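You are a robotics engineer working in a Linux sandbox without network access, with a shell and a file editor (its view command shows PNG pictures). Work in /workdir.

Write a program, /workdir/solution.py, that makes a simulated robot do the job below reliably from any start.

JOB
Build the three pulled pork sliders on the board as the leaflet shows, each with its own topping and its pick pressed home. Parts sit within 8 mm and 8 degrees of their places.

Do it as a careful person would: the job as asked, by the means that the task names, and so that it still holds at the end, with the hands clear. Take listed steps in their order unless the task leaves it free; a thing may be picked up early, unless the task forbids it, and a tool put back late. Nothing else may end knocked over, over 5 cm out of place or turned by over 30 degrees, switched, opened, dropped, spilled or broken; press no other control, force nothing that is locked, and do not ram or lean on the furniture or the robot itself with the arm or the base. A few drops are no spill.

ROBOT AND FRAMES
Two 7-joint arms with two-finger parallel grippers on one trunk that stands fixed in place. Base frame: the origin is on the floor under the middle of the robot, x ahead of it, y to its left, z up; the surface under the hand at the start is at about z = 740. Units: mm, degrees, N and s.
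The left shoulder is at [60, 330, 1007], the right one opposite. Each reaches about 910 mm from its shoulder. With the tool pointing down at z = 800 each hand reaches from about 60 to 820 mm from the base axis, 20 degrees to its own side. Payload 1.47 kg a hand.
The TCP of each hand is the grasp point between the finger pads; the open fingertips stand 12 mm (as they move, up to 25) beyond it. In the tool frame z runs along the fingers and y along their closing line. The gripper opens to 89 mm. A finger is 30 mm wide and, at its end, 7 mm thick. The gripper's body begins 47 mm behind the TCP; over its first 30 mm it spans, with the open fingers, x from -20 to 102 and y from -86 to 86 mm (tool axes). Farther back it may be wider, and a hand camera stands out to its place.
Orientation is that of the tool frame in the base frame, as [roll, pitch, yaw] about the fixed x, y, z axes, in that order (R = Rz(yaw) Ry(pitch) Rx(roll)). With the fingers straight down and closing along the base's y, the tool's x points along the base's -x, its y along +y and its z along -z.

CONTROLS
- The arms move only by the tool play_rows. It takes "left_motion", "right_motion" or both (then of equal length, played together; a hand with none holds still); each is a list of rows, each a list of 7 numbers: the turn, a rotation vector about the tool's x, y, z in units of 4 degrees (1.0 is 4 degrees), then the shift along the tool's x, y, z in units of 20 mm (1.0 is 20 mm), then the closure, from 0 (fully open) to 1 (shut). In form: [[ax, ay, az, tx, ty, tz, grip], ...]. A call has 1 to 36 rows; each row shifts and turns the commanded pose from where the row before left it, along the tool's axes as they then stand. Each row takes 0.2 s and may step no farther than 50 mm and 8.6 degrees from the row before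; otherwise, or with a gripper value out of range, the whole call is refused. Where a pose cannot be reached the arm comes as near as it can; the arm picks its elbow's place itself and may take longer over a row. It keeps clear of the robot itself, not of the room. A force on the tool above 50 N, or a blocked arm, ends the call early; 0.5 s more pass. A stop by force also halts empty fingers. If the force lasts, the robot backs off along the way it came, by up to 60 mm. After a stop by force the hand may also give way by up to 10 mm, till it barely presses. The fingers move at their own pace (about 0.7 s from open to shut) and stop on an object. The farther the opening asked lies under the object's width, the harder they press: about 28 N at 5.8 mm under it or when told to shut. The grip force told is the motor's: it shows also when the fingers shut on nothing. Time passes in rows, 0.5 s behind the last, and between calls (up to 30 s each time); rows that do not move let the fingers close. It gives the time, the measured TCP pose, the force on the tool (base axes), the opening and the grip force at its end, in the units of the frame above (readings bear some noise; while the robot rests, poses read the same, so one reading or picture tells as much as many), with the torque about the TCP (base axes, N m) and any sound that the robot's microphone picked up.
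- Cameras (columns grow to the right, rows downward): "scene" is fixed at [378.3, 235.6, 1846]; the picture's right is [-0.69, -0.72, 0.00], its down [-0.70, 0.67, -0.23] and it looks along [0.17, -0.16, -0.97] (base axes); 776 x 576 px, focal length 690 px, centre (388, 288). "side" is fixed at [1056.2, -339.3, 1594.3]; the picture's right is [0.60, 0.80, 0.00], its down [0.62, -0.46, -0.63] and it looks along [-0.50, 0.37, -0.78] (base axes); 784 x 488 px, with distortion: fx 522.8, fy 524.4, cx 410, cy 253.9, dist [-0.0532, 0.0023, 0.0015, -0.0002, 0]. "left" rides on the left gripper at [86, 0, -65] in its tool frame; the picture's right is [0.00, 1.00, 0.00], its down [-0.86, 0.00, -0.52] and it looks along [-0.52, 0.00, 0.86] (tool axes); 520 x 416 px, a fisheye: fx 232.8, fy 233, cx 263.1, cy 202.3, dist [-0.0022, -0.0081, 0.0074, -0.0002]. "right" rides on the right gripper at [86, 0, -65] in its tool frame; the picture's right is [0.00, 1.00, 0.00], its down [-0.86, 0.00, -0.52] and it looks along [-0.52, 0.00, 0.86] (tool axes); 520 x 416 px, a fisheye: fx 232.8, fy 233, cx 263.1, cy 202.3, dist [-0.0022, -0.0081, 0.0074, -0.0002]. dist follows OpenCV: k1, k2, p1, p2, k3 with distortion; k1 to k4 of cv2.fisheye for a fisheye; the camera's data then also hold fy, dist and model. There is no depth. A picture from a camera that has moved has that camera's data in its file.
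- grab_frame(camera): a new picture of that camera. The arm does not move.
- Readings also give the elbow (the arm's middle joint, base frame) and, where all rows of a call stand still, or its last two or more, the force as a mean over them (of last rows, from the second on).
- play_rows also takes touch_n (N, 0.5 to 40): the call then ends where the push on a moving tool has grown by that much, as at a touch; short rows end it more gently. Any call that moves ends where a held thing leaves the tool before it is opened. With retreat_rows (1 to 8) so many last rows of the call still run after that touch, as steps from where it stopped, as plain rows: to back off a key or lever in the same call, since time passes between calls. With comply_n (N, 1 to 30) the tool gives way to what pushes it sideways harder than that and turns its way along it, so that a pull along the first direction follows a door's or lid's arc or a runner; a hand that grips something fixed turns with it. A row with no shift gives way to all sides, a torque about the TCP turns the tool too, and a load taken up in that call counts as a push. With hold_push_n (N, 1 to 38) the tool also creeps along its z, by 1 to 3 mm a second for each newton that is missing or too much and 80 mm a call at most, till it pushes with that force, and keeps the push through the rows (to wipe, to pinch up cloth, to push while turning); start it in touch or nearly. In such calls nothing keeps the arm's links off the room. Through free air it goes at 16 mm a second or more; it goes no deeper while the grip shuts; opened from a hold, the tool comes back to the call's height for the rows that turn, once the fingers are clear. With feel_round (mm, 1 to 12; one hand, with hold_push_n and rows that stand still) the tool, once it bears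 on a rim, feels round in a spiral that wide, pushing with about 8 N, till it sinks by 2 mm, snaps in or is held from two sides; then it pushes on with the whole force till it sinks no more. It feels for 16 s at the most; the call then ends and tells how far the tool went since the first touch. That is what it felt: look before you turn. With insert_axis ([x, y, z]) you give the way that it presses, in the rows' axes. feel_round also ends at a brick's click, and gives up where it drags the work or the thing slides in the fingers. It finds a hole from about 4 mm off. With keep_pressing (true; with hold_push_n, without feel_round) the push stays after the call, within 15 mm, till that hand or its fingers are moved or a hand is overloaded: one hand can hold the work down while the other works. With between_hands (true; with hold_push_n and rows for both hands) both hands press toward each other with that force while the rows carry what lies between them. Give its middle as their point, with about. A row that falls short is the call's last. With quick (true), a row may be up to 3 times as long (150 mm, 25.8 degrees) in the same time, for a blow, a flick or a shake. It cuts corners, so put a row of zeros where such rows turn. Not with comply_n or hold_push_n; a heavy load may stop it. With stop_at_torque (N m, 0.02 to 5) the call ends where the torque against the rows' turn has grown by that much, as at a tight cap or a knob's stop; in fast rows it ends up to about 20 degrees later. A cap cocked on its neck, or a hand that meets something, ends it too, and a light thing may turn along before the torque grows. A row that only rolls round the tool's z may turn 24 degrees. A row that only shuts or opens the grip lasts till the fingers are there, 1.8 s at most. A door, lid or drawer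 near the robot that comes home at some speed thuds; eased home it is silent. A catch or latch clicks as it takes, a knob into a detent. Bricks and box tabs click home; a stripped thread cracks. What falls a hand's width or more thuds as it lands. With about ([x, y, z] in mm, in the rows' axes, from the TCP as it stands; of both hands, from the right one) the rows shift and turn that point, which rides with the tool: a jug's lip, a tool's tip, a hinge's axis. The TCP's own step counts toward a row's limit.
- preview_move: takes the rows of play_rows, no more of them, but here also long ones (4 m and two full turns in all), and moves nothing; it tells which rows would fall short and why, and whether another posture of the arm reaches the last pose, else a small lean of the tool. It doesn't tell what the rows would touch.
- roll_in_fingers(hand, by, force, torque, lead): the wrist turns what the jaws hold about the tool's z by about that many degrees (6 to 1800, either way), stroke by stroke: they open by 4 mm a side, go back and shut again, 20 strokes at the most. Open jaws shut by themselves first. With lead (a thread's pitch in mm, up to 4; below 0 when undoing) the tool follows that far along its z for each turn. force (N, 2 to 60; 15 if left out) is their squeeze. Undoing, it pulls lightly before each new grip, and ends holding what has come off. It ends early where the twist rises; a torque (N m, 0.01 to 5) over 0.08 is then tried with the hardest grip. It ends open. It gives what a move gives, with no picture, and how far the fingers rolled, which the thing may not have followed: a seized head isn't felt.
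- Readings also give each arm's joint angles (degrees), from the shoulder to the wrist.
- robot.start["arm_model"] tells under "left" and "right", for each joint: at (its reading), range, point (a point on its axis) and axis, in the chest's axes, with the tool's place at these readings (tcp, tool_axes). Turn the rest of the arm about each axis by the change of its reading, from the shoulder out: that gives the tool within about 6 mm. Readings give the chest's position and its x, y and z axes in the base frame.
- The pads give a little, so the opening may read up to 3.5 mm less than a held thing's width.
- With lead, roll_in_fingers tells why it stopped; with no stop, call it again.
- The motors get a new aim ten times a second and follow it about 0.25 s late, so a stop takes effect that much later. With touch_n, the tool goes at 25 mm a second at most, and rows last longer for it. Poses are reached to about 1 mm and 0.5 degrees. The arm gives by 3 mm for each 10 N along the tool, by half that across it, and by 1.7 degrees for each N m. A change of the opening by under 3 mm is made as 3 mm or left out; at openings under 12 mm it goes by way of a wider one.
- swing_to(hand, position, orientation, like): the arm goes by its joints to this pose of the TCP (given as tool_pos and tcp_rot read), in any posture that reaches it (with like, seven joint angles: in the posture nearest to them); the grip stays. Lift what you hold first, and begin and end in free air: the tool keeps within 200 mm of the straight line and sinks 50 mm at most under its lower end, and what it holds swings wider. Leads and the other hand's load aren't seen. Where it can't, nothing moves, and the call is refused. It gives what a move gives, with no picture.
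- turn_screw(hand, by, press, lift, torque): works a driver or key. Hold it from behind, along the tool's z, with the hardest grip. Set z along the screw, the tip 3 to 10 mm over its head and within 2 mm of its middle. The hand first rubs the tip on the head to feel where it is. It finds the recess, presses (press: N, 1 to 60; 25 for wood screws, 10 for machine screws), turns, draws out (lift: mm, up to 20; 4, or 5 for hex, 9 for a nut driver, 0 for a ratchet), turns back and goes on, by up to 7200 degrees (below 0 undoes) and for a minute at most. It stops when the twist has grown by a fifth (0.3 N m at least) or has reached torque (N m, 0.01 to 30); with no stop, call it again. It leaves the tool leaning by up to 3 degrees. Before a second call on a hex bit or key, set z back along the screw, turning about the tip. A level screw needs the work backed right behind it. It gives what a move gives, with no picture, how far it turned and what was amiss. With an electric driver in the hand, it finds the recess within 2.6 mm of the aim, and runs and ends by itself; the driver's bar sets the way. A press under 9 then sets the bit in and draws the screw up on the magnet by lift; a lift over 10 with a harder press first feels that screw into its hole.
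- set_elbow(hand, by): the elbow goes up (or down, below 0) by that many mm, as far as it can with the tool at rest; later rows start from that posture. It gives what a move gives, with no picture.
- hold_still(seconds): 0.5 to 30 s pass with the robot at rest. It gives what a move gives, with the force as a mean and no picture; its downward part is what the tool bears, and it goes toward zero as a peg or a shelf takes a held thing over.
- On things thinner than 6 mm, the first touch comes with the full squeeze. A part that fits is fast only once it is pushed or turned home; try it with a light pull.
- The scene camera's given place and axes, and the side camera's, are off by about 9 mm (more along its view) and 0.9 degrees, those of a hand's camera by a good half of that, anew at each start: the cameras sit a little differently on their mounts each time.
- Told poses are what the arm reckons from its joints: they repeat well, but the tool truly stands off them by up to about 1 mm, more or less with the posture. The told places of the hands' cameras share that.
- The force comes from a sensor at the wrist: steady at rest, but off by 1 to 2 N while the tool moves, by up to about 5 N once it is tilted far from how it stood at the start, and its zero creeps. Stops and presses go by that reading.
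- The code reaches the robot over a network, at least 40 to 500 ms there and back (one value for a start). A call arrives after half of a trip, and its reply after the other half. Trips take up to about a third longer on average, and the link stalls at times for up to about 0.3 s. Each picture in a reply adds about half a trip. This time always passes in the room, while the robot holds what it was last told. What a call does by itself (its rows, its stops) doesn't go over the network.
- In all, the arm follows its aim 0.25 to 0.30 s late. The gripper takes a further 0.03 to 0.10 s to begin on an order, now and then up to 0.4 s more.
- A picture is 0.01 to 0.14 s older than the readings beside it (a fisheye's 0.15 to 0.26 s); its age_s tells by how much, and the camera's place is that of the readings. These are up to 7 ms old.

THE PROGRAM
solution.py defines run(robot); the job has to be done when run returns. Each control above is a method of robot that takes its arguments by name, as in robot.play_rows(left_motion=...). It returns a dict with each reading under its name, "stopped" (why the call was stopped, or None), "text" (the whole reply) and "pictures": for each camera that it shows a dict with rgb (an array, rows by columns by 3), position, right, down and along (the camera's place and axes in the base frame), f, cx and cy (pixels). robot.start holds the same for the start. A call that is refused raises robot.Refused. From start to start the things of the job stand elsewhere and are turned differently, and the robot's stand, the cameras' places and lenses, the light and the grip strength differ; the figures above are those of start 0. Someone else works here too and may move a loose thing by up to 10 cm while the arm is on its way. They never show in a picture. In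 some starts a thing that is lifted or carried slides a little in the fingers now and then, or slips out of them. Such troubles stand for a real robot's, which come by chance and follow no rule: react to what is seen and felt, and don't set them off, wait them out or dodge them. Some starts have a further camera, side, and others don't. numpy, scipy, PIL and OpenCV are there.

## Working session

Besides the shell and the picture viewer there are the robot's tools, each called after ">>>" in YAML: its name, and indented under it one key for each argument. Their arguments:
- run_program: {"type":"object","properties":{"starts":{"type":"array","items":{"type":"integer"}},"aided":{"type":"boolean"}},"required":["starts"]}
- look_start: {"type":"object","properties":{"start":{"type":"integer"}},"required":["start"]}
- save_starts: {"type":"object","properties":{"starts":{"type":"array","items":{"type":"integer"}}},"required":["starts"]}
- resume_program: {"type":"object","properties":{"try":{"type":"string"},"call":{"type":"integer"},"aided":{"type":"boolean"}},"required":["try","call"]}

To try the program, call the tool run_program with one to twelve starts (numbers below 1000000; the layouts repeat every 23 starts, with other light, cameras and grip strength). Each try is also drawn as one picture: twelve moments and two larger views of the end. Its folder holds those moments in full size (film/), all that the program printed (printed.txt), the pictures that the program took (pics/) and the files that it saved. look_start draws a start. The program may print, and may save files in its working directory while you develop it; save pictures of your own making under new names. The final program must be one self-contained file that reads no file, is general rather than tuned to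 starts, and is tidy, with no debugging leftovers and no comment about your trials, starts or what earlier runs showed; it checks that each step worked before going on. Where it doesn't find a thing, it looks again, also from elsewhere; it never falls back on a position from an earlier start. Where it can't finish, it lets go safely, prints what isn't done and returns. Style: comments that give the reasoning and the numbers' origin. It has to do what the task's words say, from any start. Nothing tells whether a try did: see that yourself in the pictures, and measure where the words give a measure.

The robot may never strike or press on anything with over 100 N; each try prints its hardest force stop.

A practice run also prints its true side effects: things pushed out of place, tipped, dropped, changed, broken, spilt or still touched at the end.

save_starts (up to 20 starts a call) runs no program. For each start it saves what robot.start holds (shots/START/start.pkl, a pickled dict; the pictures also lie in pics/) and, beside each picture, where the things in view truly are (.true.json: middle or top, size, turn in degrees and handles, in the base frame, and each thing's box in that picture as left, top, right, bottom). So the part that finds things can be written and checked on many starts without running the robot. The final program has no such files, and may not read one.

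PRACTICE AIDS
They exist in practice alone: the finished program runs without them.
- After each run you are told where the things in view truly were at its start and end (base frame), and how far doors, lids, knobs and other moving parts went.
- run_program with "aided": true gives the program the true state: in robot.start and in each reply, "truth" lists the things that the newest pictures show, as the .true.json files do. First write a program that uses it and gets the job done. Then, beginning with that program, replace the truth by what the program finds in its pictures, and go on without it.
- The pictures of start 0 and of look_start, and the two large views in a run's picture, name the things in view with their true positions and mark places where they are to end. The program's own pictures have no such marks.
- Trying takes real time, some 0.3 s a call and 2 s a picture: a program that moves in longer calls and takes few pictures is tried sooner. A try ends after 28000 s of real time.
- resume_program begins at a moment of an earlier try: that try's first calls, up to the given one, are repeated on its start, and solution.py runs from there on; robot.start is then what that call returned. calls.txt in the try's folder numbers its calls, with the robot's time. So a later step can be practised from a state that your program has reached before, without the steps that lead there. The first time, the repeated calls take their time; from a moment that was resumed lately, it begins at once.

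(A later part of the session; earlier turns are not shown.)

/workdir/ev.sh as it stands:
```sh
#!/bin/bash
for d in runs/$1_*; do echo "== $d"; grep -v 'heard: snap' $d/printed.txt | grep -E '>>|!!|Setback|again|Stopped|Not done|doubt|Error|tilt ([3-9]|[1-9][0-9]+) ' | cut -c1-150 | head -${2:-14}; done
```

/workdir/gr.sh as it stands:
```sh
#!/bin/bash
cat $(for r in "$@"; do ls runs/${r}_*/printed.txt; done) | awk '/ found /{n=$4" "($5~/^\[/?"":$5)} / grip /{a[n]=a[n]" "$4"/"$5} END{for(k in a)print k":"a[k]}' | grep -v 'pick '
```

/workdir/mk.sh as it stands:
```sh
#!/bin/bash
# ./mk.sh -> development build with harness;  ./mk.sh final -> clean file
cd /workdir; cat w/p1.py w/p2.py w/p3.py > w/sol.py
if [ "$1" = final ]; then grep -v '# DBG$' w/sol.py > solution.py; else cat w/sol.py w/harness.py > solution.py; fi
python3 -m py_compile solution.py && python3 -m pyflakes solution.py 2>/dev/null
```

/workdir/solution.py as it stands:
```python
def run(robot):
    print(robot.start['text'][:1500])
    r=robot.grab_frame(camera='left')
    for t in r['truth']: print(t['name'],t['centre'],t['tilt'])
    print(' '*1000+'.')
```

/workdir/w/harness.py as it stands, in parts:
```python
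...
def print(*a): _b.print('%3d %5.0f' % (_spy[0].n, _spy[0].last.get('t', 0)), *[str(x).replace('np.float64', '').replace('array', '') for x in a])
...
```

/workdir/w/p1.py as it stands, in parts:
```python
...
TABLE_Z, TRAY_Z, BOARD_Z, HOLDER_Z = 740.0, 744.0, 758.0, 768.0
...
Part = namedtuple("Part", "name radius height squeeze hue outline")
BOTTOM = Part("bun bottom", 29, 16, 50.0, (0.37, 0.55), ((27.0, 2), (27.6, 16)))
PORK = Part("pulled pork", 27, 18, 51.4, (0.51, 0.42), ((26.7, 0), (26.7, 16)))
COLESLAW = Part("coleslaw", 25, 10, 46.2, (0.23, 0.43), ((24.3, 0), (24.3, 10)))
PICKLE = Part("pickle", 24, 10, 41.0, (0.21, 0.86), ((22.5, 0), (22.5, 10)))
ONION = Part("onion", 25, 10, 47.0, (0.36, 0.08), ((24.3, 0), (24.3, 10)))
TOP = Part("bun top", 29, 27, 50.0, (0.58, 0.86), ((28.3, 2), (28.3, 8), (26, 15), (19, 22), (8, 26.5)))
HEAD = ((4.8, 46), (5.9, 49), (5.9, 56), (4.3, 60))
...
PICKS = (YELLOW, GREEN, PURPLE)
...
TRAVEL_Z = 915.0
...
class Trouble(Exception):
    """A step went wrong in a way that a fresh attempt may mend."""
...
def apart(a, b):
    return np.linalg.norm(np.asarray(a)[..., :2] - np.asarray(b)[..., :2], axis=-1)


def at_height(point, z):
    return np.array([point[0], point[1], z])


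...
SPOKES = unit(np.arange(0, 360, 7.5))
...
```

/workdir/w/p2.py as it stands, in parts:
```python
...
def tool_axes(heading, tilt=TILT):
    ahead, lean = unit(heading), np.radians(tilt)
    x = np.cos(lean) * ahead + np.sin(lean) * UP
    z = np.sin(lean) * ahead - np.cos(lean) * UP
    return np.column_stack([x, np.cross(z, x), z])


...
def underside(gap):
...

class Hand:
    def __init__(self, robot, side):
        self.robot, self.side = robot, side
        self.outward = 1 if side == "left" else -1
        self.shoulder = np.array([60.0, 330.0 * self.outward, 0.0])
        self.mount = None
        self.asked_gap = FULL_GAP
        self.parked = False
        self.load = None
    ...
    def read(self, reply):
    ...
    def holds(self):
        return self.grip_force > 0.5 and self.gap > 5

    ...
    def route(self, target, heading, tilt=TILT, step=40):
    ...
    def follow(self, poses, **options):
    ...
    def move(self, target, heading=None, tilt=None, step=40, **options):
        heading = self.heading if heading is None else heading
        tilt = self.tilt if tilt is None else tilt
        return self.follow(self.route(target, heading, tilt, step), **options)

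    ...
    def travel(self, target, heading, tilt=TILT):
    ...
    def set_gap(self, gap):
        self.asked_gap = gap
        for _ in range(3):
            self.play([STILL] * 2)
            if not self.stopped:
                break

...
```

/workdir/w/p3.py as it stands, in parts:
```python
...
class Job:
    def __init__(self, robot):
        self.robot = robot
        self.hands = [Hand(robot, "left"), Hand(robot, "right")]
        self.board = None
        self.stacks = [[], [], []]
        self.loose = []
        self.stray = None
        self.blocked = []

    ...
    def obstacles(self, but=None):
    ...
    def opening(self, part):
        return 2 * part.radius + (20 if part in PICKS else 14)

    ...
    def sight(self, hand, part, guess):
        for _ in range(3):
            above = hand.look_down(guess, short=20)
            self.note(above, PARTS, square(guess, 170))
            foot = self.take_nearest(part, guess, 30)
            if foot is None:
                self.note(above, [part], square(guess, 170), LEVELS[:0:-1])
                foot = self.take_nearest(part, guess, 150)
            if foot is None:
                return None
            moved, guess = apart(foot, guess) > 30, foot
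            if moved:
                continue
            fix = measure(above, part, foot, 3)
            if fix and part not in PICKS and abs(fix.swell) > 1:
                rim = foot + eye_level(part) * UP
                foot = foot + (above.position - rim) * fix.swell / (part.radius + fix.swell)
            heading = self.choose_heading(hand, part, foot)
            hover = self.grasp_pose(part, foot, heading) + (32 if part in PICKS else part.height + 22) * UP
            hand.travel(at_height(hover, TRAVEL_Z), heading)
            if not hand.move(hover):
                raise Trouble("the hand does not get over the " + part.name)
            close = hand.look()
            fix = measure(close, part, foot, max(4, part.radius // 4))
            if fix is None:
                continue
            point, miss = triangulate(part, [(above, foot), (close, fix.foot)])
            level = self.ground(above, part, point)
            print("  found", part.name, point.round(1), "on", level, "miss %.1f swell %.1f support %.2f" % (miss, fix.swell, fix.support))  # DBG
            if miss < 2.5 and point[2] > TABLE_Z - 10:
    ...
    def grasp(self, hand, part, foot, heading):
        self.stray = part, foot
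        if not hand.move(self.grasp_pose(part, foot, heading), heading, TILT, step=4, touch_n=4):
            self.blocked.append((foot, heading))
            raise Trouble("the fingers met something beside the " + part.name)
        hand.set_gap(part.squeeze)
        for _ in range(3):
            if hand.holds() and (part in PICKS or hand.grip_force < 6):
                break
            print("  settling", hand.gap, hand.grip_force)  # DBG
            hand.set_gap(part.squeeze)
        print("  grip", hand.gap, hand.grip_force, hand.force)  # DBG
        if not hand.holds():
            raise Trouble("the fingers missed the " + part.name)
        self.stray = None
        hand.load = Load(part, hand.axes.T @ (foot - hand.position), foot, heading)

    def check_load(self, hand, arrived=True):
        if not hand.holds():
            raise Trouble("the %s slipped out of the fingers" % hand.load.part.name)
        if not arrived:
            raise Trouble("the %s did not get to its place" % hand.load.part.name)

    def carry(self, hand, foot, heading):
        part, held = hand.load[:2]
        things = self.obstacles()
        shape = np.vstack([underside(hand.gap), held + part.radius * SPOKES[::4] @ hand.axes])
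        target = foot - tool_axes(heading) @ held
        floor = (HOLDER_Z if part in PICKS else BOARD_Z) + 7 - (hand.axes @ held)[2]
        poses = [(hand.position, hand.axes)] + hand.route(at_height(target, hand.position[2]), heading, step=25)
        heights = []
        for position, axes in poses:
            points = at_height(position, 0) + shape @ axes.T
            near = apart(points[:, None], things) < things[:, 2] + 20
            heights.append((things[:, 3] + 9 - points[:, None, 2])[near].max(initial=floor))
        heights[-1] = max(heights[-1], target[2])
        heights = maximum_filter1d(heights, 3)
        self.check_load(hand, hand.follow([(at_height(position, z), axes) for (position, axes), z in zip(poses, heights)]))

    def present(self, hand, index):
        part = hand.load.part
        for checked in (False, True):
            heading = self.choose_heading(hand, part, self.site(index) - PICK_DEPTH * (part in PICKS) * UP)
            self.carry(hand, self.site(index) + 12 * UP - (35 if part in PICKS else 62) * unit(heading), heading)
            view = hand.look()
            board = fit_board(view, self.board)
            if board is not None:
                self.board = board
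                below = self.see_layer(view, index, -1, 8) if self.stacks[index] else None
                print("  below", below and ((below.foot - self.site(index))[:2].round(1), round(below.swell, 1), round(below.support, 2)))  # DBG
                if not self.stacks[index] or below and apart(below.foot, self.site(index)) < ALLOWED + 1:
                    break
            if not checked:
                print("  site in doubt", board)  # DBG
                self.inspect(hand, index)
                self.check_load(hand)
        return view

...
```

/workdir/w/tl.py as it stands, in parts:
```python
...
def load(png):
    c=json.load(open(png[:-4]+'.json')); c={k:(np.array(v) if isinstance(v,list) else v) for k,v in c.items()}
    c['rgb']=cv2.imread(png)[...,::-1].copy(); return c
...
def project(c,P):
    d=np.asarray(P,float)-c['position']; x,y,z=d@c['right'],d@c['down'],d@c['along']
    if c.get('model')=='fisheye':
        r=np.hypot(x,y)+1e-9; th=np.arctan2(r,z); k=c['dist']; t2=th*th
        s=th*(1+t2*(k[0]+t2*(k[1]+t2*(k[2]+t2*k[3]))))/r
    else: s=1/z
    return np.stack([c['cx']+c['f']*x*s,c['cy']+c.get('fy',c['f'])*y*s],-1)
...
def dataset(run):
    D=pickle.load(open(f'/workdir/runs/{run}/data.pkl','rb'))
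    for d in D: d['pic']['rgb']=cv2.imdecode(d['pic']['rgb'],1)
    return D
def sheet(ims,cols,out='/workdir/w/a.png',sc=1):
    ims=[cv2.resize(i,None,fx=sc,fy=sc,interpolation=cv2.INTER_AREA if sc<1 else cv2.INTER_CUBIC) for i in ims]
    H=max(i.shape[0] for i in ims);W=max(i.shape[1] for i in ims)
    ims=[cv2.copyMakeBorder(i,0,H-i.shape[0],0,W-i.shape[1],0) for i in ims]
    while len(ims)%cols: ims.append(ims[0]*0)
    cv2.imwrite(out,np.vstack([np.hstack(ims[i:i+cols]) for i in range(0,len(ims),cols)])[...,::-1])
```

```bash
cd /workdir && ./gr.sh 012 013 015 | head -80
```

```text
pickle : 42.5/1.9 42.5/2.2 42.5/1.9 42.8/1.8 42.5/1.6 42.5/1.5 42.8/1.0 42.4/1.5 42.0/2.3 41.6/2.0 41.6/2.3 41.6/2.6 41.6/0.8 42.0/3.0 41.7/2.5 42.0/1.4 42.0/1.7 41.6/2.5 41.6/2.0 41.6/2.1 41.5/1.6 42.0/2.5
pulled pork: 52.8/4.4 52.8/3.4 52.4/2.4 52.4/2.5 52.7/3.8 52.7/2.9 52.7/2.1 52.8/4.0 52.8/2.7 52.4/2.8 52.4/3.7 52.7/3.5 52.4/2.1 52.4/3.4 52.7/3.8 52.7/2.8 52.6/3.1 52.9/3.8 52.9/3.4 52.8/3.8 52.8/3.0 52.4/2.4 52.8/3.5 52.4/2.3 52.8/2.8 52.4/2.9 52.8/3.9 52.8/3.0 52.5/2.8 52.8/3.5 53.3/3.7 52.8/2.3 52.0/3.2 52.8/4.2 52.8/3.1 52.0/0.8 52.6/4.2 52.3/2.3 52.6/4.0 52.8/3.4 55.2/7.4 52.0/3.0 52.8/3.8 52.8/3.1 52.8/2.9 52.8/3.1 53.2/2.8 53.2/2.5 52.0/2.3 52.8/4.2 52.8/3.3 52.4/2.7 52.4/3.2 52.8/3.4 52.5/3.9 52.5/2.5 52.8/3.6 52.7/3.6 52.7/3.4 52.7/3.2 52.4/2.9 52.9/4.1 52.9/3.2 52.4/2.0 53.2/2.5
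onion : 48.4/2.7 47.9/3.1 48.4/1.9 47.9/2.6 47.9/2.9 47.9/3.1 48.4/2.1 48.0/3.0 48.0/2.3 48.1/2.1 48.0/2.8 48.0/2.9 48.0/2.6 48.0/2.4 48.0/2.9 48.0/2.5 48.0/3.1 48.5/3.3
bun top: 50.8/3.4 50.8/3.3 50.8/2.3 50.8/2.8 50.8/3.0 50.8/3.4 50.4/2.6 50.7/3.2 50.7/3.0 50.7/2.2 50.7/2.8 49.6/17.9 50.3/2.3 51.7/3.0 50.4/2.6 51.1/4.4 51.1/3.7 50.8/3.0 51.2/2.4 50.4/2.6 51.6/2.8 50.9/2.3 51.1/2.4 50.9/2.2 50.9/2.8 50.9/3.4 50.9/1.8 50.7/3.4 50.7/2.4 50.7/2.7 50.3/2.7 51.1/2.5 51.1/2.5 50.9/2.5 50.9/2.6 50.9/2.0 51.6/2.3 51.1/2.2 51.1/3.1 50.9/2.7 50.4/3.1 51.2/3.0 50.4/2.0 50.8/3.6 50.8/2.9 50.9/3.0 50.9/3.4 50.6/3.4 50.8/3.2 50.8/3.0 50.5/1.9 50.8/2.3 50.8/2.3 50.8/2.7
green pick: 14.1/28.5 14.1/27.7 13.9/28.1 13.9/27.8 14.0/27.7 14.0/28.1 13.9/22.8 13.7/27.6 13.5/25.8 14.0/28.0 13.9/28.1 14.0/20.8 14.1/27.8 13.6/27.8 14.1/27.9 13.9/27.9 13.6/27.7
bun bottom: 51.7/3.1 51.3/2.2 51.3/2.7 51.3/3.5 51.3/2.4 52.0/2.3 51.3/2.9 51.7/2.9 51.3/2.7 51.3/2.3 51.3/2.1 51.3/3.5 51.3/3.2 51.3/3.2 51.3/3.0 51.3/3.4 51.1/2.5 51.1/2.9 51.1/3.0 51.6/2.7 51.2/2.6 51.2/2.9 51.1/2.3 51.6/2.8 51.1/2.2 51.6/2.5 51.1/2.6 51.1/3.1 51.5/3.0 51.5/2.5 51.2/2.8 51.2/2.7 50.8/2.5 51.2/3.1 51.2/3.1 51.2/2.9 60.1/0.8 51.2/2.5 50.8/2.5 51.5/2.7 51.1/2.0 51.1/3.0 51.7/2.9 51.7/2.8 51.7/2.9 51.6/2.5 51.1/2.6 51.1/2.7 52.0/2.9 51.6/2.2 52.0/2.9 51.5/2.6 51.2/2.3 51.2/2.4 51.2/2.7 51.2/2.3 51.2/2.6 51.2/2.4 51.2/2.9 51.2/2.7 51.1/3.1 51.1/3.4 51.1/3.0 51.7/2.8 51.2/2.4 51.2/2.7
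purple pick: 13.6/27.9 14.1/27.8 13.9/28.0 13.6/27.9 13.7/28.2 14.0/27.7 13.9/23.0 13.9/27.9 14.0/25.4 14.0/28.4 13.9/27.4 13.6/20.7 13.6/27.8 14.0/27.1 14.1/27.8 13.6/27.6 13.6/27.8
yellow pick: 14.1/27.7 14.1/27.8 13.6/28.1 13.6/28.7 14.0/27.5 14.0/27.9 13.9/22.5 13.9/27.8 14.0/26.4 13.7/28.1 13.9/28.1 14.0/20.8 14.1/27.5 14.0/27.5 14.1/28.1 13.9/28.0 13.6/28.2
coleslaw : 48.0/3.3 48.0/3.0 47.6/2.6 47.9/3.5 47.9/4.0 47.6/3.5 47.5/3.6 47.5/4.3 47.6/4.6 47.2/3.2 47.2/3.3 47.6/3.1 47.2/5.8 48.0/1.8 47.2/4.8 47.6/3.5 46.7/1.9 47.7/4.1 47.7/4.8 47.6/4.4
```

```bash
cd /workdir && python3 - <<'E'
import re
p=open('w/p1.py').read()
p=p.replace('29, 16, 50.0,','29, 16, 46.0,').replace('27, 18, 51.4,','27, 18, 50.2,').replace('25, 10, 46.2,','25, 10, 45.4,').replace('24, 10, 41.0,','24, 10, 37.0,').replace('25, 10, 47.0,','25, 10, 45.0,').replace('29, 27, 50.0,','29, 27, 46.0,')
open('w/p1.py','w').write(p)
p=open('w/p3.py').read()
old=p[p.index("    def carry(self"):p.index("    def present(self")]
new='''    def carry(self, hand, foot, heading):
        part, held = hand.load[:2]
        things = self.obstacles()
        shape = np.vstack([underside(hand.gap), held + part.radius * SPOKES[::4] @ hand.axes])
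        target = foot - tool_axes(heading) @ held
        floor = (HOLDER_Z if part in PICKS else BOARD_Z) + 7 - (hand.axes @ held)[2]
        poses = [(hand.position, hand.axes)] + hand.route(at_height(target, hand.position[2]), heading, step=25)
        heights = [max(floor, clear_height(position, shape @ axes.T, things)) for position, axes in poses]
        heights[-1] = max(heights[-1], target[2])
        heights = maximum_filter1d(heights, 3)
        self.check_load(hand, hand.follow([(at_height(position, z), axes) for (position, axes), z in zip(poses, heights)]))

'''
p=p.replace(old,new)
p=p.replace('''            hand.travel(at_height(hover, TRAVEL_Z), heading)
            if not hand.move(hover):
''','''            hover[2] = max(hover[2], clear_height(hover, underside(self.opening(part)) @ tool_axes(heading).T, self.obstacles(foot)))
            hand.travel(at_height(hover, TRAVEL_Z), heading)
            if not hand.move(hover):
''')
old=p[p.index("        hand.set_gap(part.squeeze)\n        for _ in range(3):"):p.index("        self.stray = None\n        hand.load = Load")]
new='''        for _ in range(3):
            hand.set_gap(part.squeeze)
            rigid = hand.gap > 17 if part in PICKS else hand.grip_force > 7
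            if hand.holds() and not rigid:
                break
            print("  settling", hand.gap, hand.grip_force)  # DBG
        print("  grip", hand.gap, hand.grip_force, hand.force)  # DBG
        if rigid or not hand.holds():
            self.blocked.append((foot, heading))
            raise Trouble("the fingers did not get a clean hold of the " + part.name)
'''
p=p.replace(old,new)
open('w/p3.py','w').write(p)
p=open('w/p2.py').read()
p=p.replace('''class Hand:''','''def clear_height(position, shape, things):
    near = apart((position + shape)[:, None], things) < things[:, 2] + 20
    return (things[:, 3] + 9 - shape[:, None, 2])[near].max(initial=0)


class Hand:''')
open('w/p2.py','w').write(p)
E
./mk.sh; ls runs | tail -5
```

```text
015_start8
016_start11
017_start12
018_start12
019_start13
```

>>> run_program:
  starts: [3,7,8,12,13,15]
  aided: true

```text
start 3: the program ran to its end; ended at 490 s after 328 calls; force stops 0; side effects: none; picture: runs/020_start3/film.png
truly, at the start (base frame, mm): slider board middle [521.0, -33.0, 749.0], turned -31.0 degrees; bun bottom middle [590.0, 417.0, 752.0], turned -105.0 degrees; pulled pork portion middle [736.0, -242.0, 753.0], turned -91.0 degrees; coleslaw portion middle [591.0, -305.0, 749.0], turned -95.0 degrees; bun top middle [680.0, 393.0, 757.0], turned -105.0 degrees; bun bottom middle [568.0, 335.0, 752.0], turned -105.0 degrees; pulled pork portion middle [735.0, -327.0, 753.0], turned -91.0 degrees; pickle slice middle [585.0, -382.0, 749.0], turned -95.0 degrees; bun top middle [658.0, 311.0, 757.0], turned -105.0 degrees; bun bottom middle [545.0, 253.0, 752.0], turned -105.0 degrees; pulled pork portion middle [734.0, -412.0, 753.0], turned -91.0 degrees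; onion slice middle [597.0, -227.0, 749.0], turned -95.0 degrees; bun top middle [636.0, 229.0, 757.0], turned -105.0 degrees; yellow pick middle [778.0, 17.0, 777.0], turned -87.0 degrees; green pick middle [781.0, -28.0, 777.0], turned -87.0 degrees; purple pick middle [776.0, 62.0, 777.0], turned -87.0 degrees
truly, at the end (base frame, mm): slider board middle [521.0, -33.0, 749.0], turned -31.0 degrees; bun bottom middle [443.0, 9.0, 766.0], turned -155.0 degrees; pulled pork portion middle [597.0, -81.0, 783.0], turned -75.0 degrees; coleslaw portion middle [444.0, 12.0, 797.0], turned -56.0 degrees; bun top middle [445.0, 5.0, 815.0], turned -145.0 degrees; bun bottom middle [518.0, -35.0, 766.0], turned -144.0 degrees; pulled pork portion middle [519.0, -34.0, 783.0], turned -59.0 degrees; pickle slice middle [521.0, -33.0, 796.0], turned -56.0 degrees; bun top middle [521.0, -31.0, 814.0], turned -140.0 degrees; bun bottom middle [596.0, -81.0, 766.0], turned -135.0 degrees; pulled pork portion middle [444.0, 10.0, 783.0], turned -39.0 degrees; onion slice middle [597.0, -78.0, 797.0], turned -80.0 degrees; bun top middle [595.0, -83.0, 815.0], turned -136.0 degrees; yellow pick middle [445.0, 5.0, 838.0], turned -104.0 degrees; green pick middle [521.0, -31.0, 836.0], turned -80.0 degrees; purple pick middle [595.0, -83.0, 838.0], turned -103.0 degrees
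                                                                                                                                                                                                                                                                                                                                                                                                                                                                                                                                                                                                                                                                                                                                                                                                                                                                                                                                                                                                                                                                                                                                                                                                                                                                                                                                                                                                                                                                                                                                                                                                                                                                                                                                                                                                                                                                                                                                                                                                                                                                                                                                                                                                                                                                                                                                                                                                                                                                                                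                                                                                                  .

start 7: the program ran to its end; ended at 394 s after 202 calls; force stops 0; side effects: none; picture: runs/020_start7/film.png
truly, at the start (base frame, mm): slider board middle [537.0, 4.0, 749.0], turned -133.0 degrees; bun bottom middle [560.0, 425.0, 752.0], turned -69.0 degrees; pulled pork portion middle [700.0, -249.0, 753.0], turned -85.0 degrees; coleslaw portion middle [546.0, -307.0, 749.0], turned -92.0 degrees; bun top middle [648.0, 459.0, 757.0], turned -69.0 degrees; bun bottom middle [591.0, 345.0, 752.0], turned -69.0 degrees; pulled pork portion middle [707.0, -334.0, 753.0], turned -85.0 degrees; pickle slice middle [544.0, -385.0, 749.0], turned -92.0 degrees; bun top middle [679.0, 379.0, 757.0], turned -69.0 degrees; bun bottom middle [622.0, 266.0, 752.0], turned -69.0 degrees; pulled pork portion middle [713.0, -419.0, 753.0], turned -85.0 degrees; onion slice middle [549.0, -229.0, 749.0], turned -92.0 degrees; bun top middle [709.0, 300.0, 757.0], turned -69.0 degrees; yellow pick middle [743.0, 73.0, 777.0], turned -96.0 degrees; green pick middle [738.0, 28.0, 777.0], turned -96.0 degrees; purple pick middle [748.0, 118.0, 777.0], turned -96.0 degrees
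truly, at the end (base frame, mm): slider board middle [537.0, 4.0, 749.0], turned -133.0 degrees; bun bottom middle [475.0, -61.0, 766.0], turned -124.0 degrees; pulled pork portion middle [598.0, 68.0, 783.0], turned -59.0 degrees; coleslaw portion middle [567.0, -61.0, 758.0], turned -80.0 degrees; bun top middle [648.0, 459.0, 757.0], turned -69.0 degrees; bun bottom middle [535.0, 5.0, 766.0], turned -99.0 degrees; pulled pork portion middle [536.0, 4.0, 783.0], turned -45.0 degrees; pickle slice middle [544.0, -385.0, 749.0], turned -92.0 degrees; bun top middle [679.0, 379.0, 757.0], turned -69.0 degrees; bun bottom middle [595.0, 69.0, 766.0], turned -88.0 degrees; pulled pork portion middle [474.0, -60.0, 783.0], turned -45.0 degrees; onion slice middle [549.0, -229.0, 749.0], turned -92.0 degrees; bun top middle [710.0, 300.0, 757.0], turned -69.0 degrees; yellow pick middle [743.0, 73.0, 777.0], turned -96.0 degrees; green pick middle [738.0, 28.0, 777.0], turned -96.0 degrees; purple pick middle [748.0, 118.0, 777.0], turned -96.0 degrees
                                                                                                                                                                                                                                                                                                                                                                                                                                                                                                                                                                                                                                                                                                                                                                                                                                                                                                                                                                                                                                                                                                                                                                                                                                                                                                                                                                                    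                                                                                                                                                                                                                                                                                                                                                                                                                                                                                                                                                                                                                                                                                                                                                                                                                                                                                                                                                                                                                                                                                                                                                                                                              .

start 8: the program ran to its end; ended at 622 s after 340 calls; force stops 0; side effects: none; picture: runs/020_start8/film.png
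truly, at the start (base frame, mm): slider board middle [505.0, 75.0, 749.0], turned 31.0 degrees; bun bottom middle [540.0, 455.0, 752.0], turned -74.0 degrees; pulled pork portion middle [662.0, -144.0, 753.0], turned -81.0 degrees; coleslaw portion middle [447.0, -207.0, 749.0], turned -61.0 degrees; bun top middle [631.0, 481.0, 757.0], turned -74.0 degrees; bun bottom middle [564.0, 374.0, 752.0], turned -74.0 degrees; pulled pork portion middle [674.0, -228.0, 753.0], turned -81.0 degrees; pickle slice middle [486.0, -275.0, 749.0], turned -61.0 degrees; bun top middle [654.0, 399.0, 757.0], turned -74.0 degrees; bun bottom middle [587.0, 292.0, 752.0], turned -74.0 degrees; pulled pork portion middle [687.0, -312.0, 753.0], turned -81.0 degrees; onion slice middle [409.0, -140.0, 749.0], turned -61.0 degrees; bun top middle [677.0, 318.0, 757.0], turned -74.0 degrees; yellow pick middle [733.0, 9.0, 777.0], turned -124.0 degrees; green pick middle [708.0, -28.0, 777.0], turned -124.0 degrees; purple pick middle [758.0, 47.0, 777.0], turned -124.0 degrees
truly, at the end (base frame, mm): slider board middle [505.0, 75.0, 749.0], turned 31.0 degrees; bun bottom middle [428.0, 30.0, 766.0], turned -124.0 degrees; pulled pork portion middle [581.0, 122.0, 783.0], turned -58.0 degrees; coleslaw portion middle [581.0, 121.0, 797.0], turned -37.0 degrees; bun top middle [431.0, 30.0, 815.0], turned -128.0 degrees; bun bottom middle [505.0, 75.0, 766.0], turned -110.0 degrees; pulled pork portion middle [504.0, 76.0, 783.0], turned -48.0 degrees; pickle slice middle [508.0, 77.0, 796.0], turned -25.0 degrees; bun top middle [503.0, 77.0, 814.0], turned -109.0 degrees; bun bottom middle [580.0, 120.0, 766.0], turned -92.0 degrees; pulled pork portion middle [430.0, 29.0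, 783.0], turned -38.0 degrees; onion slice middle [430.0, 29.0, 797.0], turned -45.0 degrees; bun top middle [584.0, 121.0, 815.0], turned -78.0 degrees; yellow pick middle [584.0, 121.0, 838.0], turned -121.0 degrees; green pick middle [503.0, 77.0, 837.0], turned -106.0 degrees; purple pick middle [431.0, 30.0, 838.0], turned -140.0 degrees
                                                                                                                                                                                                                                                                                                                                                                                                                                                                                                                                                                                                                                                                                                                                                                                                                                                                                                                                                                                                                                                                                                                                                                                                                                                                                                                                                                                                                                                                                                                                                                                                                                                                                                                                                                                                                                                                                                                                                                                                                                                                                                                                      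                                                                                                                                                                                                                                                                                                                                                                                                                                                            .

start 12: the program ran to its end; ended at 482 s after 323 calls; force stops 0; side effects: none; picture: runs/020_start12/film.png
truly, at the start (base frame, mm): slider board middle [559.0, 111.0, 749.0], turned -156.0 degrees; bun bottom middle [548.0, 463.0, 752.0], turned -68.0 degrees; pulled pork portion middle [667.0, -151.0, 753.0], turned -83.0 degrees; coleslaw portion middle [453.0, -193.0, 749.0], turned -85.0 degrees; bun top middle [635.0, 499.0, 757.0], turned -68.0 degrees; bun bottom middle [580.0, 385.0, 752.0], turned -68.0 degrees; pulled pork portion middle [678.0, -235.0, 753.0], turned -83.0 degrees; pickle slice middle [459.0, -271.0, 749.0], turned -85.0 degrees; bun top middle [667.0, 420.0, 757.0], turned -68.0 degrees; bun bottom middle [612.0, 306.0, 752.0], turned -68.0 degrees; pulled pork portion middle [689.0, -319.0, 753.0], turned -83.0 degrees; onion slice middle [447.0, -116.0, 749.0], turned -85.0 degrees; bun top middle [699.0, 341.0, 757.0], turned -68.0 degrees; yellow pick middle [768.0, 14.0, 777.0], turned -98.0 degrees; green pick middle [761.0, -30.0, 777.0], turned -98.0 degrees; purple pick middle [774.0, 59.0, 777.0], turned -98.0 degrees
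truly, at the end (base frame, mm): slider board middle [559.0, 111.0, 749.0], turned -156.0 degrees; bun bottom middle [478.0, 75.0, 766.0], turned -114.0 degrees; pulled pork portion middle [641.0, 145.0, 783.0], turned -60.0 degrees; coleslaw portion middle [639.0, 146.0, 797.0], turned -64.0 degrees; bun top middle [477.0, 74.0, 815.0], turned -114.0 degrees; bun bottom middle [560.0, 112.0, 766.0], turned -98.0 degrees; pulled pork portion middle [558.0, 111.0, 783.0], turned -50.0 degrees; pickle slice middle [559.0, 112.0, 796.0], turned -52.0 degrees; bun top middle [561.0, 114.0, 815.0], turned -83.0 degrees; bun bottom middle [638.0, 147.0, 766.0], turned -83.0 degrees; pulled pork portion middle [478.0, 75.0, 783.0], turned -36.0 degrees; onion slice middle [479.0, 74.0, 797.0], turned -70.0 degrees; bun top middle [642.0, 148.0, 815.0], turned -87.0 degrees; yellow pick middle [642.0, 148.0, 838.0], turned -85.0 degrees; green pick middle [561.0, 114.0, 837.0], turned -79.0 degrees; purple pick middle [477.0, 74.0, 838.0], turned -110.0 degrees
                                                                                                                                                                                                                                                                                                                                                                                                                                                                                                                                                                                                                                                                                                                                                                                                                                                                                                                                                                                                                                                                                                                                                                                                                                                                                                                                                                               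                                                                                                                                                                                                                                                                                                                                                                                                                                                                                                                                                                                                                                                                                                                                                                                                                                                                                                                                                                                                                                                                                                                                                                                                                   .

start 13: the program ran to its end; ended at 510 s after 354 calls; force stops 0; side effects: none; picture: runs/020_start13/film.png
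truly, at the start (base frame, mm): slider board middle [517.0, 80.0, 749.0], turned -162.0 degrees; bun bottom middle [512.0, 433.0, 752.0], turned -97.0 degrees; pulled pork portion middle [702.0, -231.0, 753.0], turned -69.0 degrees; coleslaw portion middle [527.0, -232.0, 749.0], turned -86.0 degrees; bun top middle [605.0, 421.0, 757.0], turned -97.0 degrees; bun bottom middle [501.0, 348.0, 752.0], turned -97.0 degrees; pulled pork portion middle [732.0, -311.0, 753.0], turned -69.0 degrees; pickle slice middle [533.0, -310.0, 749.0], turned -86.0 degrees; bun top middle [594.0, 337.0, 757.0], turned -97.0 degrees; bun bottom middle [490.0, 264.0, 752.0], turned -97.0 degrees; pulled pork portion middle [763.0, -390.0, 753.0], turned -69.0 degrees; onion slice middle [522.0, -154.0, 749.0], turned -86.0 degrees; bun top middle [584.0, 252.0, 757.0], turned -97.0 degrees; yellow pick middle [784.0, 140.0, 777.0], turned -59.0 degrees; green pick middle [808.0, 102.0, 777.0], turned -59.0 degrees; purple pick middle [761.0, 179.0, 777.0], turned -59.0 degrees
truly, at the end (base frame, mm): slider board middle [517.0, 80.0, 749.0], turned -162.0 degrees; bun bottom middle [432.0, 54.0, 766.0], turned -151.0 degrees; pulled pork portion middle [602.0, 106.0, 783.0], turned -40.0 degrees; coleslaw portion middle [602.0, 107.0, 797.0], turned -59.0 degrees; bun top middle [434.0, 55.0, 815.0], turned -139.0 degrees; bun bottom middle [514.0, 83.0, 766.0], turned -128.0 degrees; pulled pork portion middle [517.0, 81.0, 783.0], turned -37.0 degrees; pickle slice middle [517.0, 83.0, 797.0], turned -46.0 degrees; bun top middle [519.0, 84.0, 815.0], turned -129.0 degrees; bun bottom middle [599.0, 108.0, 766.0], turned -111.0 degrees; pulled pork portion middle [432.0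, 52.0, 783.0], turned -18.0 degrees; onion slice middle [431.0, 54.0, 797.0], turned -62.0 degrees; bun top middle [603.0, 108.0, 815.0], turned -111.0 degrees; yellow pick middle [603.0, 108.0, 838.0], turned -67.0 degrees; green pick middle [519.0, 84.0, 838.0], turned -70.0 degrees; purple pick middle [434.0, 55.0, 838.0], turned -83.0 degrees
                                                                                                                                                                                                                                                                                                                                                                                                                                                                                                                                                                                                                                                                                                                                                                                                                                                                                                                                                                                                                                                                                                                                                                                                                                                                                                                                                                                                                                                                                                                                                                                                                                                                                                                                                                                                                                                                                                                                                                                                                                                                                                                                  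                                                                                                                                                                                                                                                                                                                                                                                                                                                                .

start 15: the program ran to its end; ended at 520 s after 337 calls; force stops 0; side effects: none; picture: runs/020_start15/film.png
truly, at the start (base frame, mm): slider board middle [498.0, 22.0, 749.0], turned 37.0 degrees; bun bottom middle [575.0, 430.0, 752.0], turned -92.0 degrees; pulled pork portion middle [708.0, -202.0, 753.0], turned -85.0 degrees; coleslaw portion middle [525.0, -267.0, 749.0], turned -75.0 degrees; bun top middle [669.0, 427.0, 757.0], turned -92.0 degrees; bun bottom middle [572.0, 345.0, 752.0], turned -92.0 degrees; pulled pork portion middle [715.0, -286.0, 753.0], turned -85.0 degrees; pickle slice middle [545.0, -343.0, 749.0], turned -75.0 degrees; bun top middle [666.0, 342.0, 757.0], turned -92.0 degrees; bun bottom middle [569.0, 260.0, 752.0], turned -92.0 degrees; pulled pork portion middle [723.0, -371.0, 753.0], turned -85.0 degrees; onion slice middle [505.0, -192.0, 749.0], turned -75.0 degrees; bun top middle [663.0, 257.0, 757.0], turned -92.0 degrees; yellow pick middle [730.0, 40.0, 777.0], turned -99.0 degrees; green pick middle [723.0, -5.0, 777.0], turned -99.0 degrees; purple pick middle [736.0, 84.0, 777.0], turned -99.0 degrees
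truly, at the end (base frame, mm): slider board middle [498.0, 22.0, 749.0], turned 37.0 degrees; bun bottom middle [427.0, -28.0, 766.0], turned -146.0 degrees; pulled pork portion middle [569.0, 74.0, 783.0], turned -60.0 degrees; coleslaw portion middle [569.0, 76.0, 797.0], turned -21.0 degrees; bun top middle [427.0, -30.0, 815.0], turned -146.0 degrees; bun bottom middle [497.0, 22.0, 766.0], turned -129.0 degrees; pulled pork portion middle [497.0, 21.0, 783.0], turned -50.0 degrees; pickle slice middle [500.0, 22.0, 796.0], turned -35.0 degrees; bun top middle [497.0, 24.0, 814.0], turned -129.0 degrees; bun bottom middle [569.0, 77.0, 766.0], turned -110.0 degrees; pulled pork portion middle [427.0, -31.0, 783.0], turned -41.0 degrees; onion slice middle [427.0, -31.0, 797.0], turned -53.0 degrees; bun top middle [571.0, 74.0, 815.0], turned -110.0 degrees; yellow pick middle [571.0, 74.0, 838.0], turned -103.0 degrees; green pick middle [497.0, 24.0, 837.0], turned -85.0 degrees; purple pick middle [427.0, -30.0, 838.0], turned -123.0 degrees
                                                                                                                                                                                                                                                                                                                                                                                                                                                                                                                                                                                                                                                                                                                                                                                                                                                                                                                                                                                                                                                                                                                                                                                                                                                                                                                                                                                  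                                                                                                                                                                                                                                                                                                                                                                                                                                                                                                                                                                                                                                                                                                                                                                                                                                                                                                                                                                                                                                                                                                                                                                                                                .
```

```bash
cd /workdir && ./ev.sh 020 24; ./gr.sh 020
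```

```text
== runs/020_start12
== runs/020_start13
 59    90    ~ held bun bottom [463.0, 110.0, 783.0] tilt 3 pic 19
115   168    >> stopped in row 5 (right hand): the held thing left the tool; the commanded  (49.7, 0.1, [681.9, -188.6, 794.5])
115   168 Setback: the pulled pork slipped out of the fingers
202   293 Setback: the onion of slider 3 is not in its place
== runs/020_start15
141   222    >> stopped in row 7 (right hand): the held thing left the tool; the commanded  (44.8, 0.0, [543.2, -165.8, 794.4])
141   222 Setback: the coleslaw slipped out of the fingers
146   227    ~ AT coleslaw portion [536.0, -226.0, 754.0] tilt 13 pic 39
155   240    ~ held coleslaw portion [522.0, 36.0, 813.0] tilt 12 pic 42
== runs/020_start3
== runs/020_start7
141   272    >> stopped in row 9 (right hand): the held thing left the tool; the commanded  (45.3, 0.0, [572.0, -157.8, 792.7])
141   272 Setback: the coleslaw slipped out of the fingers
146   279    ~ AT coleslaw portion [574.0, -206.0, 758.0] tilt 6 pic 39
154   294    >> stopped in row 11 (right hand): the held thing left the tool; the commanded (45.3, 0.1, [558.5, -13.4, 831.3])
154   294 Setback: the coleslaw slipped out of the fingers
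161   305    ~ AT coleslaw portion [566.0, -60.0, 758.0] tilt 39 pic 42
167   317    >> stopped in row 10 (right hand): the force on the tool changed by as much as (64.5, 0.7, [570.9, -59.9, 782.8])
167   317 Setback: the fingers met something beside the coleslaw
177   338 Setback: the coleslaw slipped out of the fingers
199   386    >> stopped in row 8 (right hand): the force on the tool changed by as much as  (64.5, 0.6, [569.3, -60.9, 783.0])
199   386 Setback: the fingers met something beside the coleslaw
201   389 Stopped because the fingers met something beside the coleslaw.
201   389 Not done: coleslaw on slider 1, pickle on slider 2, onion on slider 3, bun top on slider 1, bun top on slider 2, bun top on slider 3, yellow
== runs/020_start8
222   404 Setback: the bun top did not get to its place
pickle : 39.3/3.9 38.7/5.4 39.2/4.2 38.8/5.4 38.8/5.0
pulled pork: 52.0/4.3 52.5/6.3 52.5/5.4 52.0/4.2 52.4/4.3 51.6/5.4 52.4/4.8 52.4/4.1 52.8/5.1 52.4/4.2 52.0/5.0 52.4/6.3 52.4/5.8 52.4/4.9 52.4/5.5 51.5/4.9 52.0/5.4 52.4/6.5 52.0/5.2
onion : 47.3/5.3 47.2/6.4 47.2/6.5 47.6/5.6 47.3/5.8 47.3/6.6
bun top: 48.9/5.1 48.4/5.9 48.1/5.1 48.0/5.5 47.6/5.3 47.6/4.9 48.4/5.2 48.9/4.8 48.0/3.9 47.6/5.8 48.3/4.0 48.3/5.0 47.6/4.9 47.9/5.0 47.9/5.5 47.9/5.6
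green pick: 14.0/26.3 13.7/27.5 14.0/19.0 13.9/27.5 13.6/27.9
bun bottom: 48.4/5.2 48.4/5.2 48.4/5.4 48.4/5.1 48.0/4.9 48.0/5.2 48.9/5.0 48.9/5.0 48.4/5.5 48.3/4.6 48.3/5.7 48.3/5.5 48.4/4.8 48.0/5.6 47.7/5.3 48.5/5.7 47.9/5.7 47.9/5.3
purple pick: 14.0/25.9 13.7/27.7 14.0/19.9 13.9/27.9 13.6/28.1
yellow pick: 14.0/26.1 13.7/27.7 14.0/19.7 13.6/28.1 13.6/27.5
coleslaw : 47.6/4.1 46.8/4.9 47.2/4.0 48.0/4.2 47.3/4.2 47.7/5.2 47.1/4.4 45.9/0.8 47.3/6.2
```

```bash
cd /workdir && cat w/tl.py; grep -h 'left the tool' runs/0{08,09,10,11,12,13,14,15,20}_*/printed.txt 2>/dev/null | cut -c1-40,85-140; python3 - <<'E'
import sys; sys.path.insert(0,'/workdir/w')
from tl import *
D=dataset('020_start7')
for t in D[42]['truth']:
    if 'coles' in t['name']: print(t)
E
cat runs/020_start8/printed.txt | sed -n '/^21[5-9]/,/^230/p' | cut -c1-170
```

```text
import json,glob,pickle,numpy as np,cv2
np.set_printoptions(precision=1,suppress=True,linewidth=200)
def load(png):
    c=json.load(open(png[:-4]+'.json')); c={k:(np.array(v) if isinstance(v,list) else v) for k,v in c.items()}
    c['rgb']=cv2.imread(png)[...,::-1].copy(); return c
def things(s):
    th={}
    for f in glob.glob(f'/workdir/shots/{s}/pics/*.true.json'):
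        for t in json.load(open(f))['things']: th[(t['name'],tuple(t['centre']))]=t
    return list(th.values())
def project(c,P):
    d=np.asarray(P,float)-c['position']; x,y,z=d@c['right'],d@c['down'],d@c['along']
    if c.get('model')=='fisheye':
        r=np.hypot(x,y)+1e-9; th=np.arctan2(r,z); k=c['dist']; t2=th*th
        s=th*(1+t2*(k[0]+t2*(k[1]+t2*(k[2]+t2*k[3]))))/r
    else: s=1/z
    return np.stack([c['cx']+c['f']*x*s,c['cy']+c.get('fy',c['f'])*y*s],-1)
def rect(c,centre,z,half=(160,160),res=1.,yaw=0):
    a=np.arange(-half[0],half[0],res); b=np.arange(-half[1],half[1],res)
    A,B=np.meshgrid(a,-b); t=np.radians(yaw)
    P=np.stack([centre[0]+A*np.cos(t)-B*np.sin(t),centre[1]+A*np.sin(t)+B*np.cos(t),A*0+z],-1)
    return cv2.remap(c['rgb'],project(c,P).astype(np.float32),None,cv2.INTER_CUBIC)
def dataset(run):
    D=pickle.load(open(f'/workdir/runs/{run}/data.pkl','rb'))
    for d in D: d['pic']['rgb']=cv2.imdecode(d['pic']['rgb'],1)
    return D
def sheet(ims,cols,out='/workdir/w/a.png',sc=1):
    ims=[cv2.resize(i,None,fx=sc,fy=sc,interpolation=cv2.INTER_AREA if sc<1 else cv2.INTER_CUBIC) for i in ims]
    H=max(i.shape[0] for i in ims);W=max(i.shape[1] for i in ims)
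    ims=[cv2.copyMakeBorder(i,0,H-i.shape[0],0,W-i.shape[1],0) for i in ims]
    while len(ims)%cols: ims.append(ims[0]*0)
    cv2.imwrite(out,np.vstack([np.hstack(ims[i:i+cols]) for i in range(0,len(ims),cols)])[...,::-1])
   >> 268.6 stopped in row 4 (left hand)d pose is now the 
   >> 211.9 stopped in row 1 (right handed pose is now the
   >> 301.5 stopped in row 7 (right handed pose is now the
   >> 340.8 stopped in row 3 (right handed pose is now the
   >> 397.9 stopped in row 6 (left hand)d pose is now the 
   >> 254.2 stopped in row 1 (right handed pose is now the
 42    70    >> stopped in row 1 (left handed pose is now the measured one
 83   128    >> stopped in row 1 (left handed pose is now the measured one
183   281    >> stopped in row 1 (right manded pose is now the measured one
125   194    >> stopped in row 7 (right manded pose is now the measured one
141   216    >> stopped in row 8 (right manded pose is now the measured one
186   278    >> stopped in row 18 (rightmmanded pose is now the measured one
210   314    >> stopped in row 2 (left handed pose is now the measured one
170   314    >> stopped in row 2 (right manded pose is now the measured one
 93   142    >> stopped in row 8 (right manded  (50.7, 0.1, [641.6, -21.0, 794.3])
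170   253    >> stopped in row 17 (rightmmanded (46.8, 2.5, [587.8, 107.2, 832.2])
187   277    >> stopped in row 17 (rightmmanded (40.8, 0.1, [516.9, 22.0, 831.9])
139   212    >> stopped in row 11 (rightmmanded (45.6, 0.1, [559.9, -48.5, 794.8])
176   261    >> stopped in row 18 (rightmmanded (40.8, 0.0, [469.3, 36.9, 833.6])
173   270    >> stopped in row 2 (right manded  (48.0, 2.6, [534.5, -169.0, 773.8])
209   326    >> stopped in row 2 (left handed p (53.0, 8.4, [721.5, 315.6, 773.3])
 96   151    >> stopped in row 5 (right manded  (50.8, 0.0, [666.3, -125.9, 793.5])
234   381    >> stopped in row 2 (left handed p (51.1, 4.1, [767.2, 537.7, 773.5])
181   276    >> stopped in row 2 (right manded  (47.6, 4.8, [575.2, -262.0, 773.2])
231   359    >> stopped in row 2 (left handed p (53.2, 8.2, [740.6, 487.1, 773.5])
143   259    >> stopped in row 2 (right manded  (46.7, 2.1, [545.6, -228.4, 773.9])
176   313    >> stopped in row 2 (right manded  (48.0, 2.0, [538.5, -150.6, 774.3])
150   284    >> stopped in row 15 (rightmmanded (45.6, 0.1, [555.3, -4.1, 830.9])
180   336    >> stopped in row 2 (right manded  (41.5, 1.3, [541.3, -383.3, 774.6])
246   457    >> stopped in row 2 (left handed p (51.1, 6.8, [647.1, 457.3, 773.8])
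125   229    >> stopped in row 8 (right manded  (51.7, 0.0, [611.1, -179.9, 794.1])
115   168    >> stopped in row 5 (right manded  (49.7, 0.1, [681.9, -188.6, 794.5])
141   222    >> stopped in row 7 (right manded  (44.8, 0.0, [543.2, -165.8, 794.4])
141   272    >> stopped in row 9 (right manded  (45.3, 0.0, [572.0, -157.8, 792.7])
154   294    >> stopped in row 11 (rightmmanded (45.3, 0.1, [558.5, -13.4, 831.3])
{'name': 'coleslaw portion', 'centre': [566.0, -60.0, 758.0], 'size': [50.0, 50.0, 10.0], 'yaw': -80.0, 'tilt': 39, 'foot_top_z': [733.0, 784.0]}
219   392   found bun top [631.4 481.  745.6] on 744.0 miss 0.0 swell -0.0 support 1.00
221   397   grip 47.9 5.5 [ 0.7 -0.2  1.1]
222   404 Setback: the bun top did not get to its place
234   427   found bun top [632.3 481.2 745.7] on 744.0 miss 0.2 swell -0.0 support 1.00
236   432   grip 47.9 5.6 [-0.3 -0.5  2.7]
238   439    ~ held bun top [382.0, 67.0, 827.0] tilt 0 pic 61
238   439   below (([1.5, 0.1]), (0.1), (1.0))
238   439   held (([0.6, 3.5, 0. ]), (-0.8), (0.71)) 47.9 4.9
247   455    ~ AT bun top [430.0, 31.0, 815.0] tilt 0 pic 62
247   455   inspect 2 bun top [0.8 1. ] swell -0.4 support 1.00
252   462   found yellow pick [733.4   8.9 747.9] on 747.0 miss 0.1 swell 0.2 support 1.00
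254   467   grip 13.6 27.5 [ 0.4  0.  -0.1]
257   472    ~ held yellow pick [548.0, 134.0, 870.0] tilt 1 pic 65
257   472   below (([ 0.6, -0.6]), (-0.4), (1.0))
260   480   poke [583.1 120.4 829. ] 0 0 [0.4 0.4 8.6] [ 0.3  0.  -0.2]
269   494    >> heard: snap
269   494   pressed snap [-0.1  0.1 10.7] -0.2 [-0.6  0.  20.9]
274   500    ~ AT yellow pick [584.0, 121.0, 838.0] tilt 0 pic 66
274   500   inspect 0 yellow pick [2.7 0.2] swell 0.6 support 1.00
283   517   found green pick [708.5 -28.4 748.5] on 747.0 miss 0.1 swell 0.2 support 1.00
285   522   grip 13.6 27.9 [0.1 0.4 0.4]
288   528    ~ held green pick [480.0, 53.0, 871.0] tilt 1 pic 69
288   528   below (([-3.5,  0.5]), (-0.0), (1.0))
291   536   poke [503.2  75.7 829. ] 0 0 [ 0.5 -0.   7.4] [0.  0.2 0.2]
301   552    >> heard: snap
301   552   pressed snap [-0.5 -0.4 11.7] 0.2 [-0.3 -0.5 23.4]
306   558    ~ AT green pick [503.0, 77.0, 837.0] tilt 0 pic 70
306   558   inspect 1 green pick [-1.8  2.7] swell 0.0 support 1.00
312   572   found purple pick [757.9  46.5 748.1] on 747.0 miss 0.3 swell 0.6 support 1.00
314   576   grip 13.6 28.1 [ 0.4  0.3 -0.3]
317   583    ~ held purple pick [402.0, 52.0, 872.0] tilt 1 pic 73
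317   583   below (([0.7, 1.3]), (-0.6), (0.98))
320   591   poke [431.   30.7 829. ] 0 0 [ 0.4 -0.3  7.3] [ 0.3  0.4 -0.4]
328   604    >> heard: snap
328   604   pressed snap [0.8 0.3 9.2] -0.4 [-0.2  0.7 22.2]
333   610    ~ AT purple pick [431.0, 30.0, 838.0] tilt 0 pic 74
333   610   inspect 2 purple pick [1.7 0.7] swell 0.3 support 1.00
335   613   inspect 0 yellow pick [ 2.4 -0.1] swell 0.6 support 1.00
337   615   inspect 1 green pick [-1.8  2.1] swell -0.0 support 1.00
339   618   inspect 2 purple pick [1.7 0.8] swell 0.3 support 1.00
340   622 mounts [[1.36, -3.3, -7.19, -0.36, -0.11, -0.16], [-1.75, -8.57, 5.28, 0.12, -0.34, -0.25]]
                                                                                                                                                                          
```

```bash
cd /workdir && grep -h -E '~ AT .* tilt ([2-9][0-9]|1[0-9][0-9]) ' runs/*/printed.txt /dev/null -H | cut -c1-130 | head -30
```

```text
runs/012_start3/printed.txt:191   283    ~ AT pickle slice [449.0, -102.0, 745.0] tilt 180 pic 48
runs/015_start13/printed.txt:182   273    ~ AT pickle slice [473.0, 41.0, 779.0] tilt 53 pic 48
runs/015_start13/printed.txt:265   403    ~ AT pulled pork portion [405.0, 123.0, 760.0] tilt 27 pic 64
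runs/015_start13/printed.txt:297   452    ~ AT bun bottom [534.0, 157.0, 756.0] tilt 31 pic 70
runs/015_start13/printed.txt:297   452    ~ AT pulled pork portion [504.0, 167.0, 761.0] tilt 30 pic 70
runs/015_start13/printed.txt:336   504    ~ AT bun bottom [532.0, 164.0, 755.0] tilt 29 pic 79
runs/015_start13/printed.txt:336   504    ~ AT pulled pork portion [506.0, 169.0, 761.0] tilt 29 pic 79
runs/015_start7/printed.txt:157   296    ~ AT coleslaw portion [607.0, -75.0, 745.0] tilt 180 pic 42
runs/015_start7/printed.txt:173   322    ~ AT coleslaw portion [597.0, 68.0, 797.0] tilt 180 pic 46
runs/020_start7/printed.txt:161   305    ~ AT coleslaw portion [566.0, -60.0, 758.0] tilt 39 pic 42
```

```bash
cd /workdir && python3 - <<'E'
import sys; sys.path.insert(0,'/workdir/w')
from tl import *
ims=[]
for run,i,c in (('012_start3',48,(449,-102,745)),('015_start13',48,(473,41,779)),('015_start7',42,(607,-75,745)),('020_start7',42,(566,-60,758)),('020_start7',43,(566,-60,758)),('020_start7',39,(574,-206,758)),('020_start7',40,(574,-206,758)),('015_start13',64,(405,123,760))):
    d=dataset(run)[i]; p=d['pic']; u,v=project(p,np.array(c,float)).astype(int)
    im=cv2.copyMakeBorder(p['rgb'],100,100,100,100,0)[v:v+200,u:u+200]; ims.append(im); print(run,i,d['tag'],d['cam'])
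sheet(ims,4,sc=1.5)
E
```

```text
012_start3 48 ['look', 'look_down', 'sight', 'fetch'] right
015_start13 48 ['look', 'look_down', 'sight', 'fetch'] left
015_start7 42 ['look', 'look_down', 'sight', 'fetch'] right
020_start7 42 ['look', 'look_down', 'sight', 'fetch'] right
020_start7 43 ['look', 'look_down', 'sight', 'fetch'] right
020_start7 39 ['look', 'look_down', 'sight', 'fetch'] right
020_start7 40 ['look', 'look_down', 'sight', 'fetch'] right
015_start13 64 ['look', 'look_down', 'sight', 'fetch'] left
```

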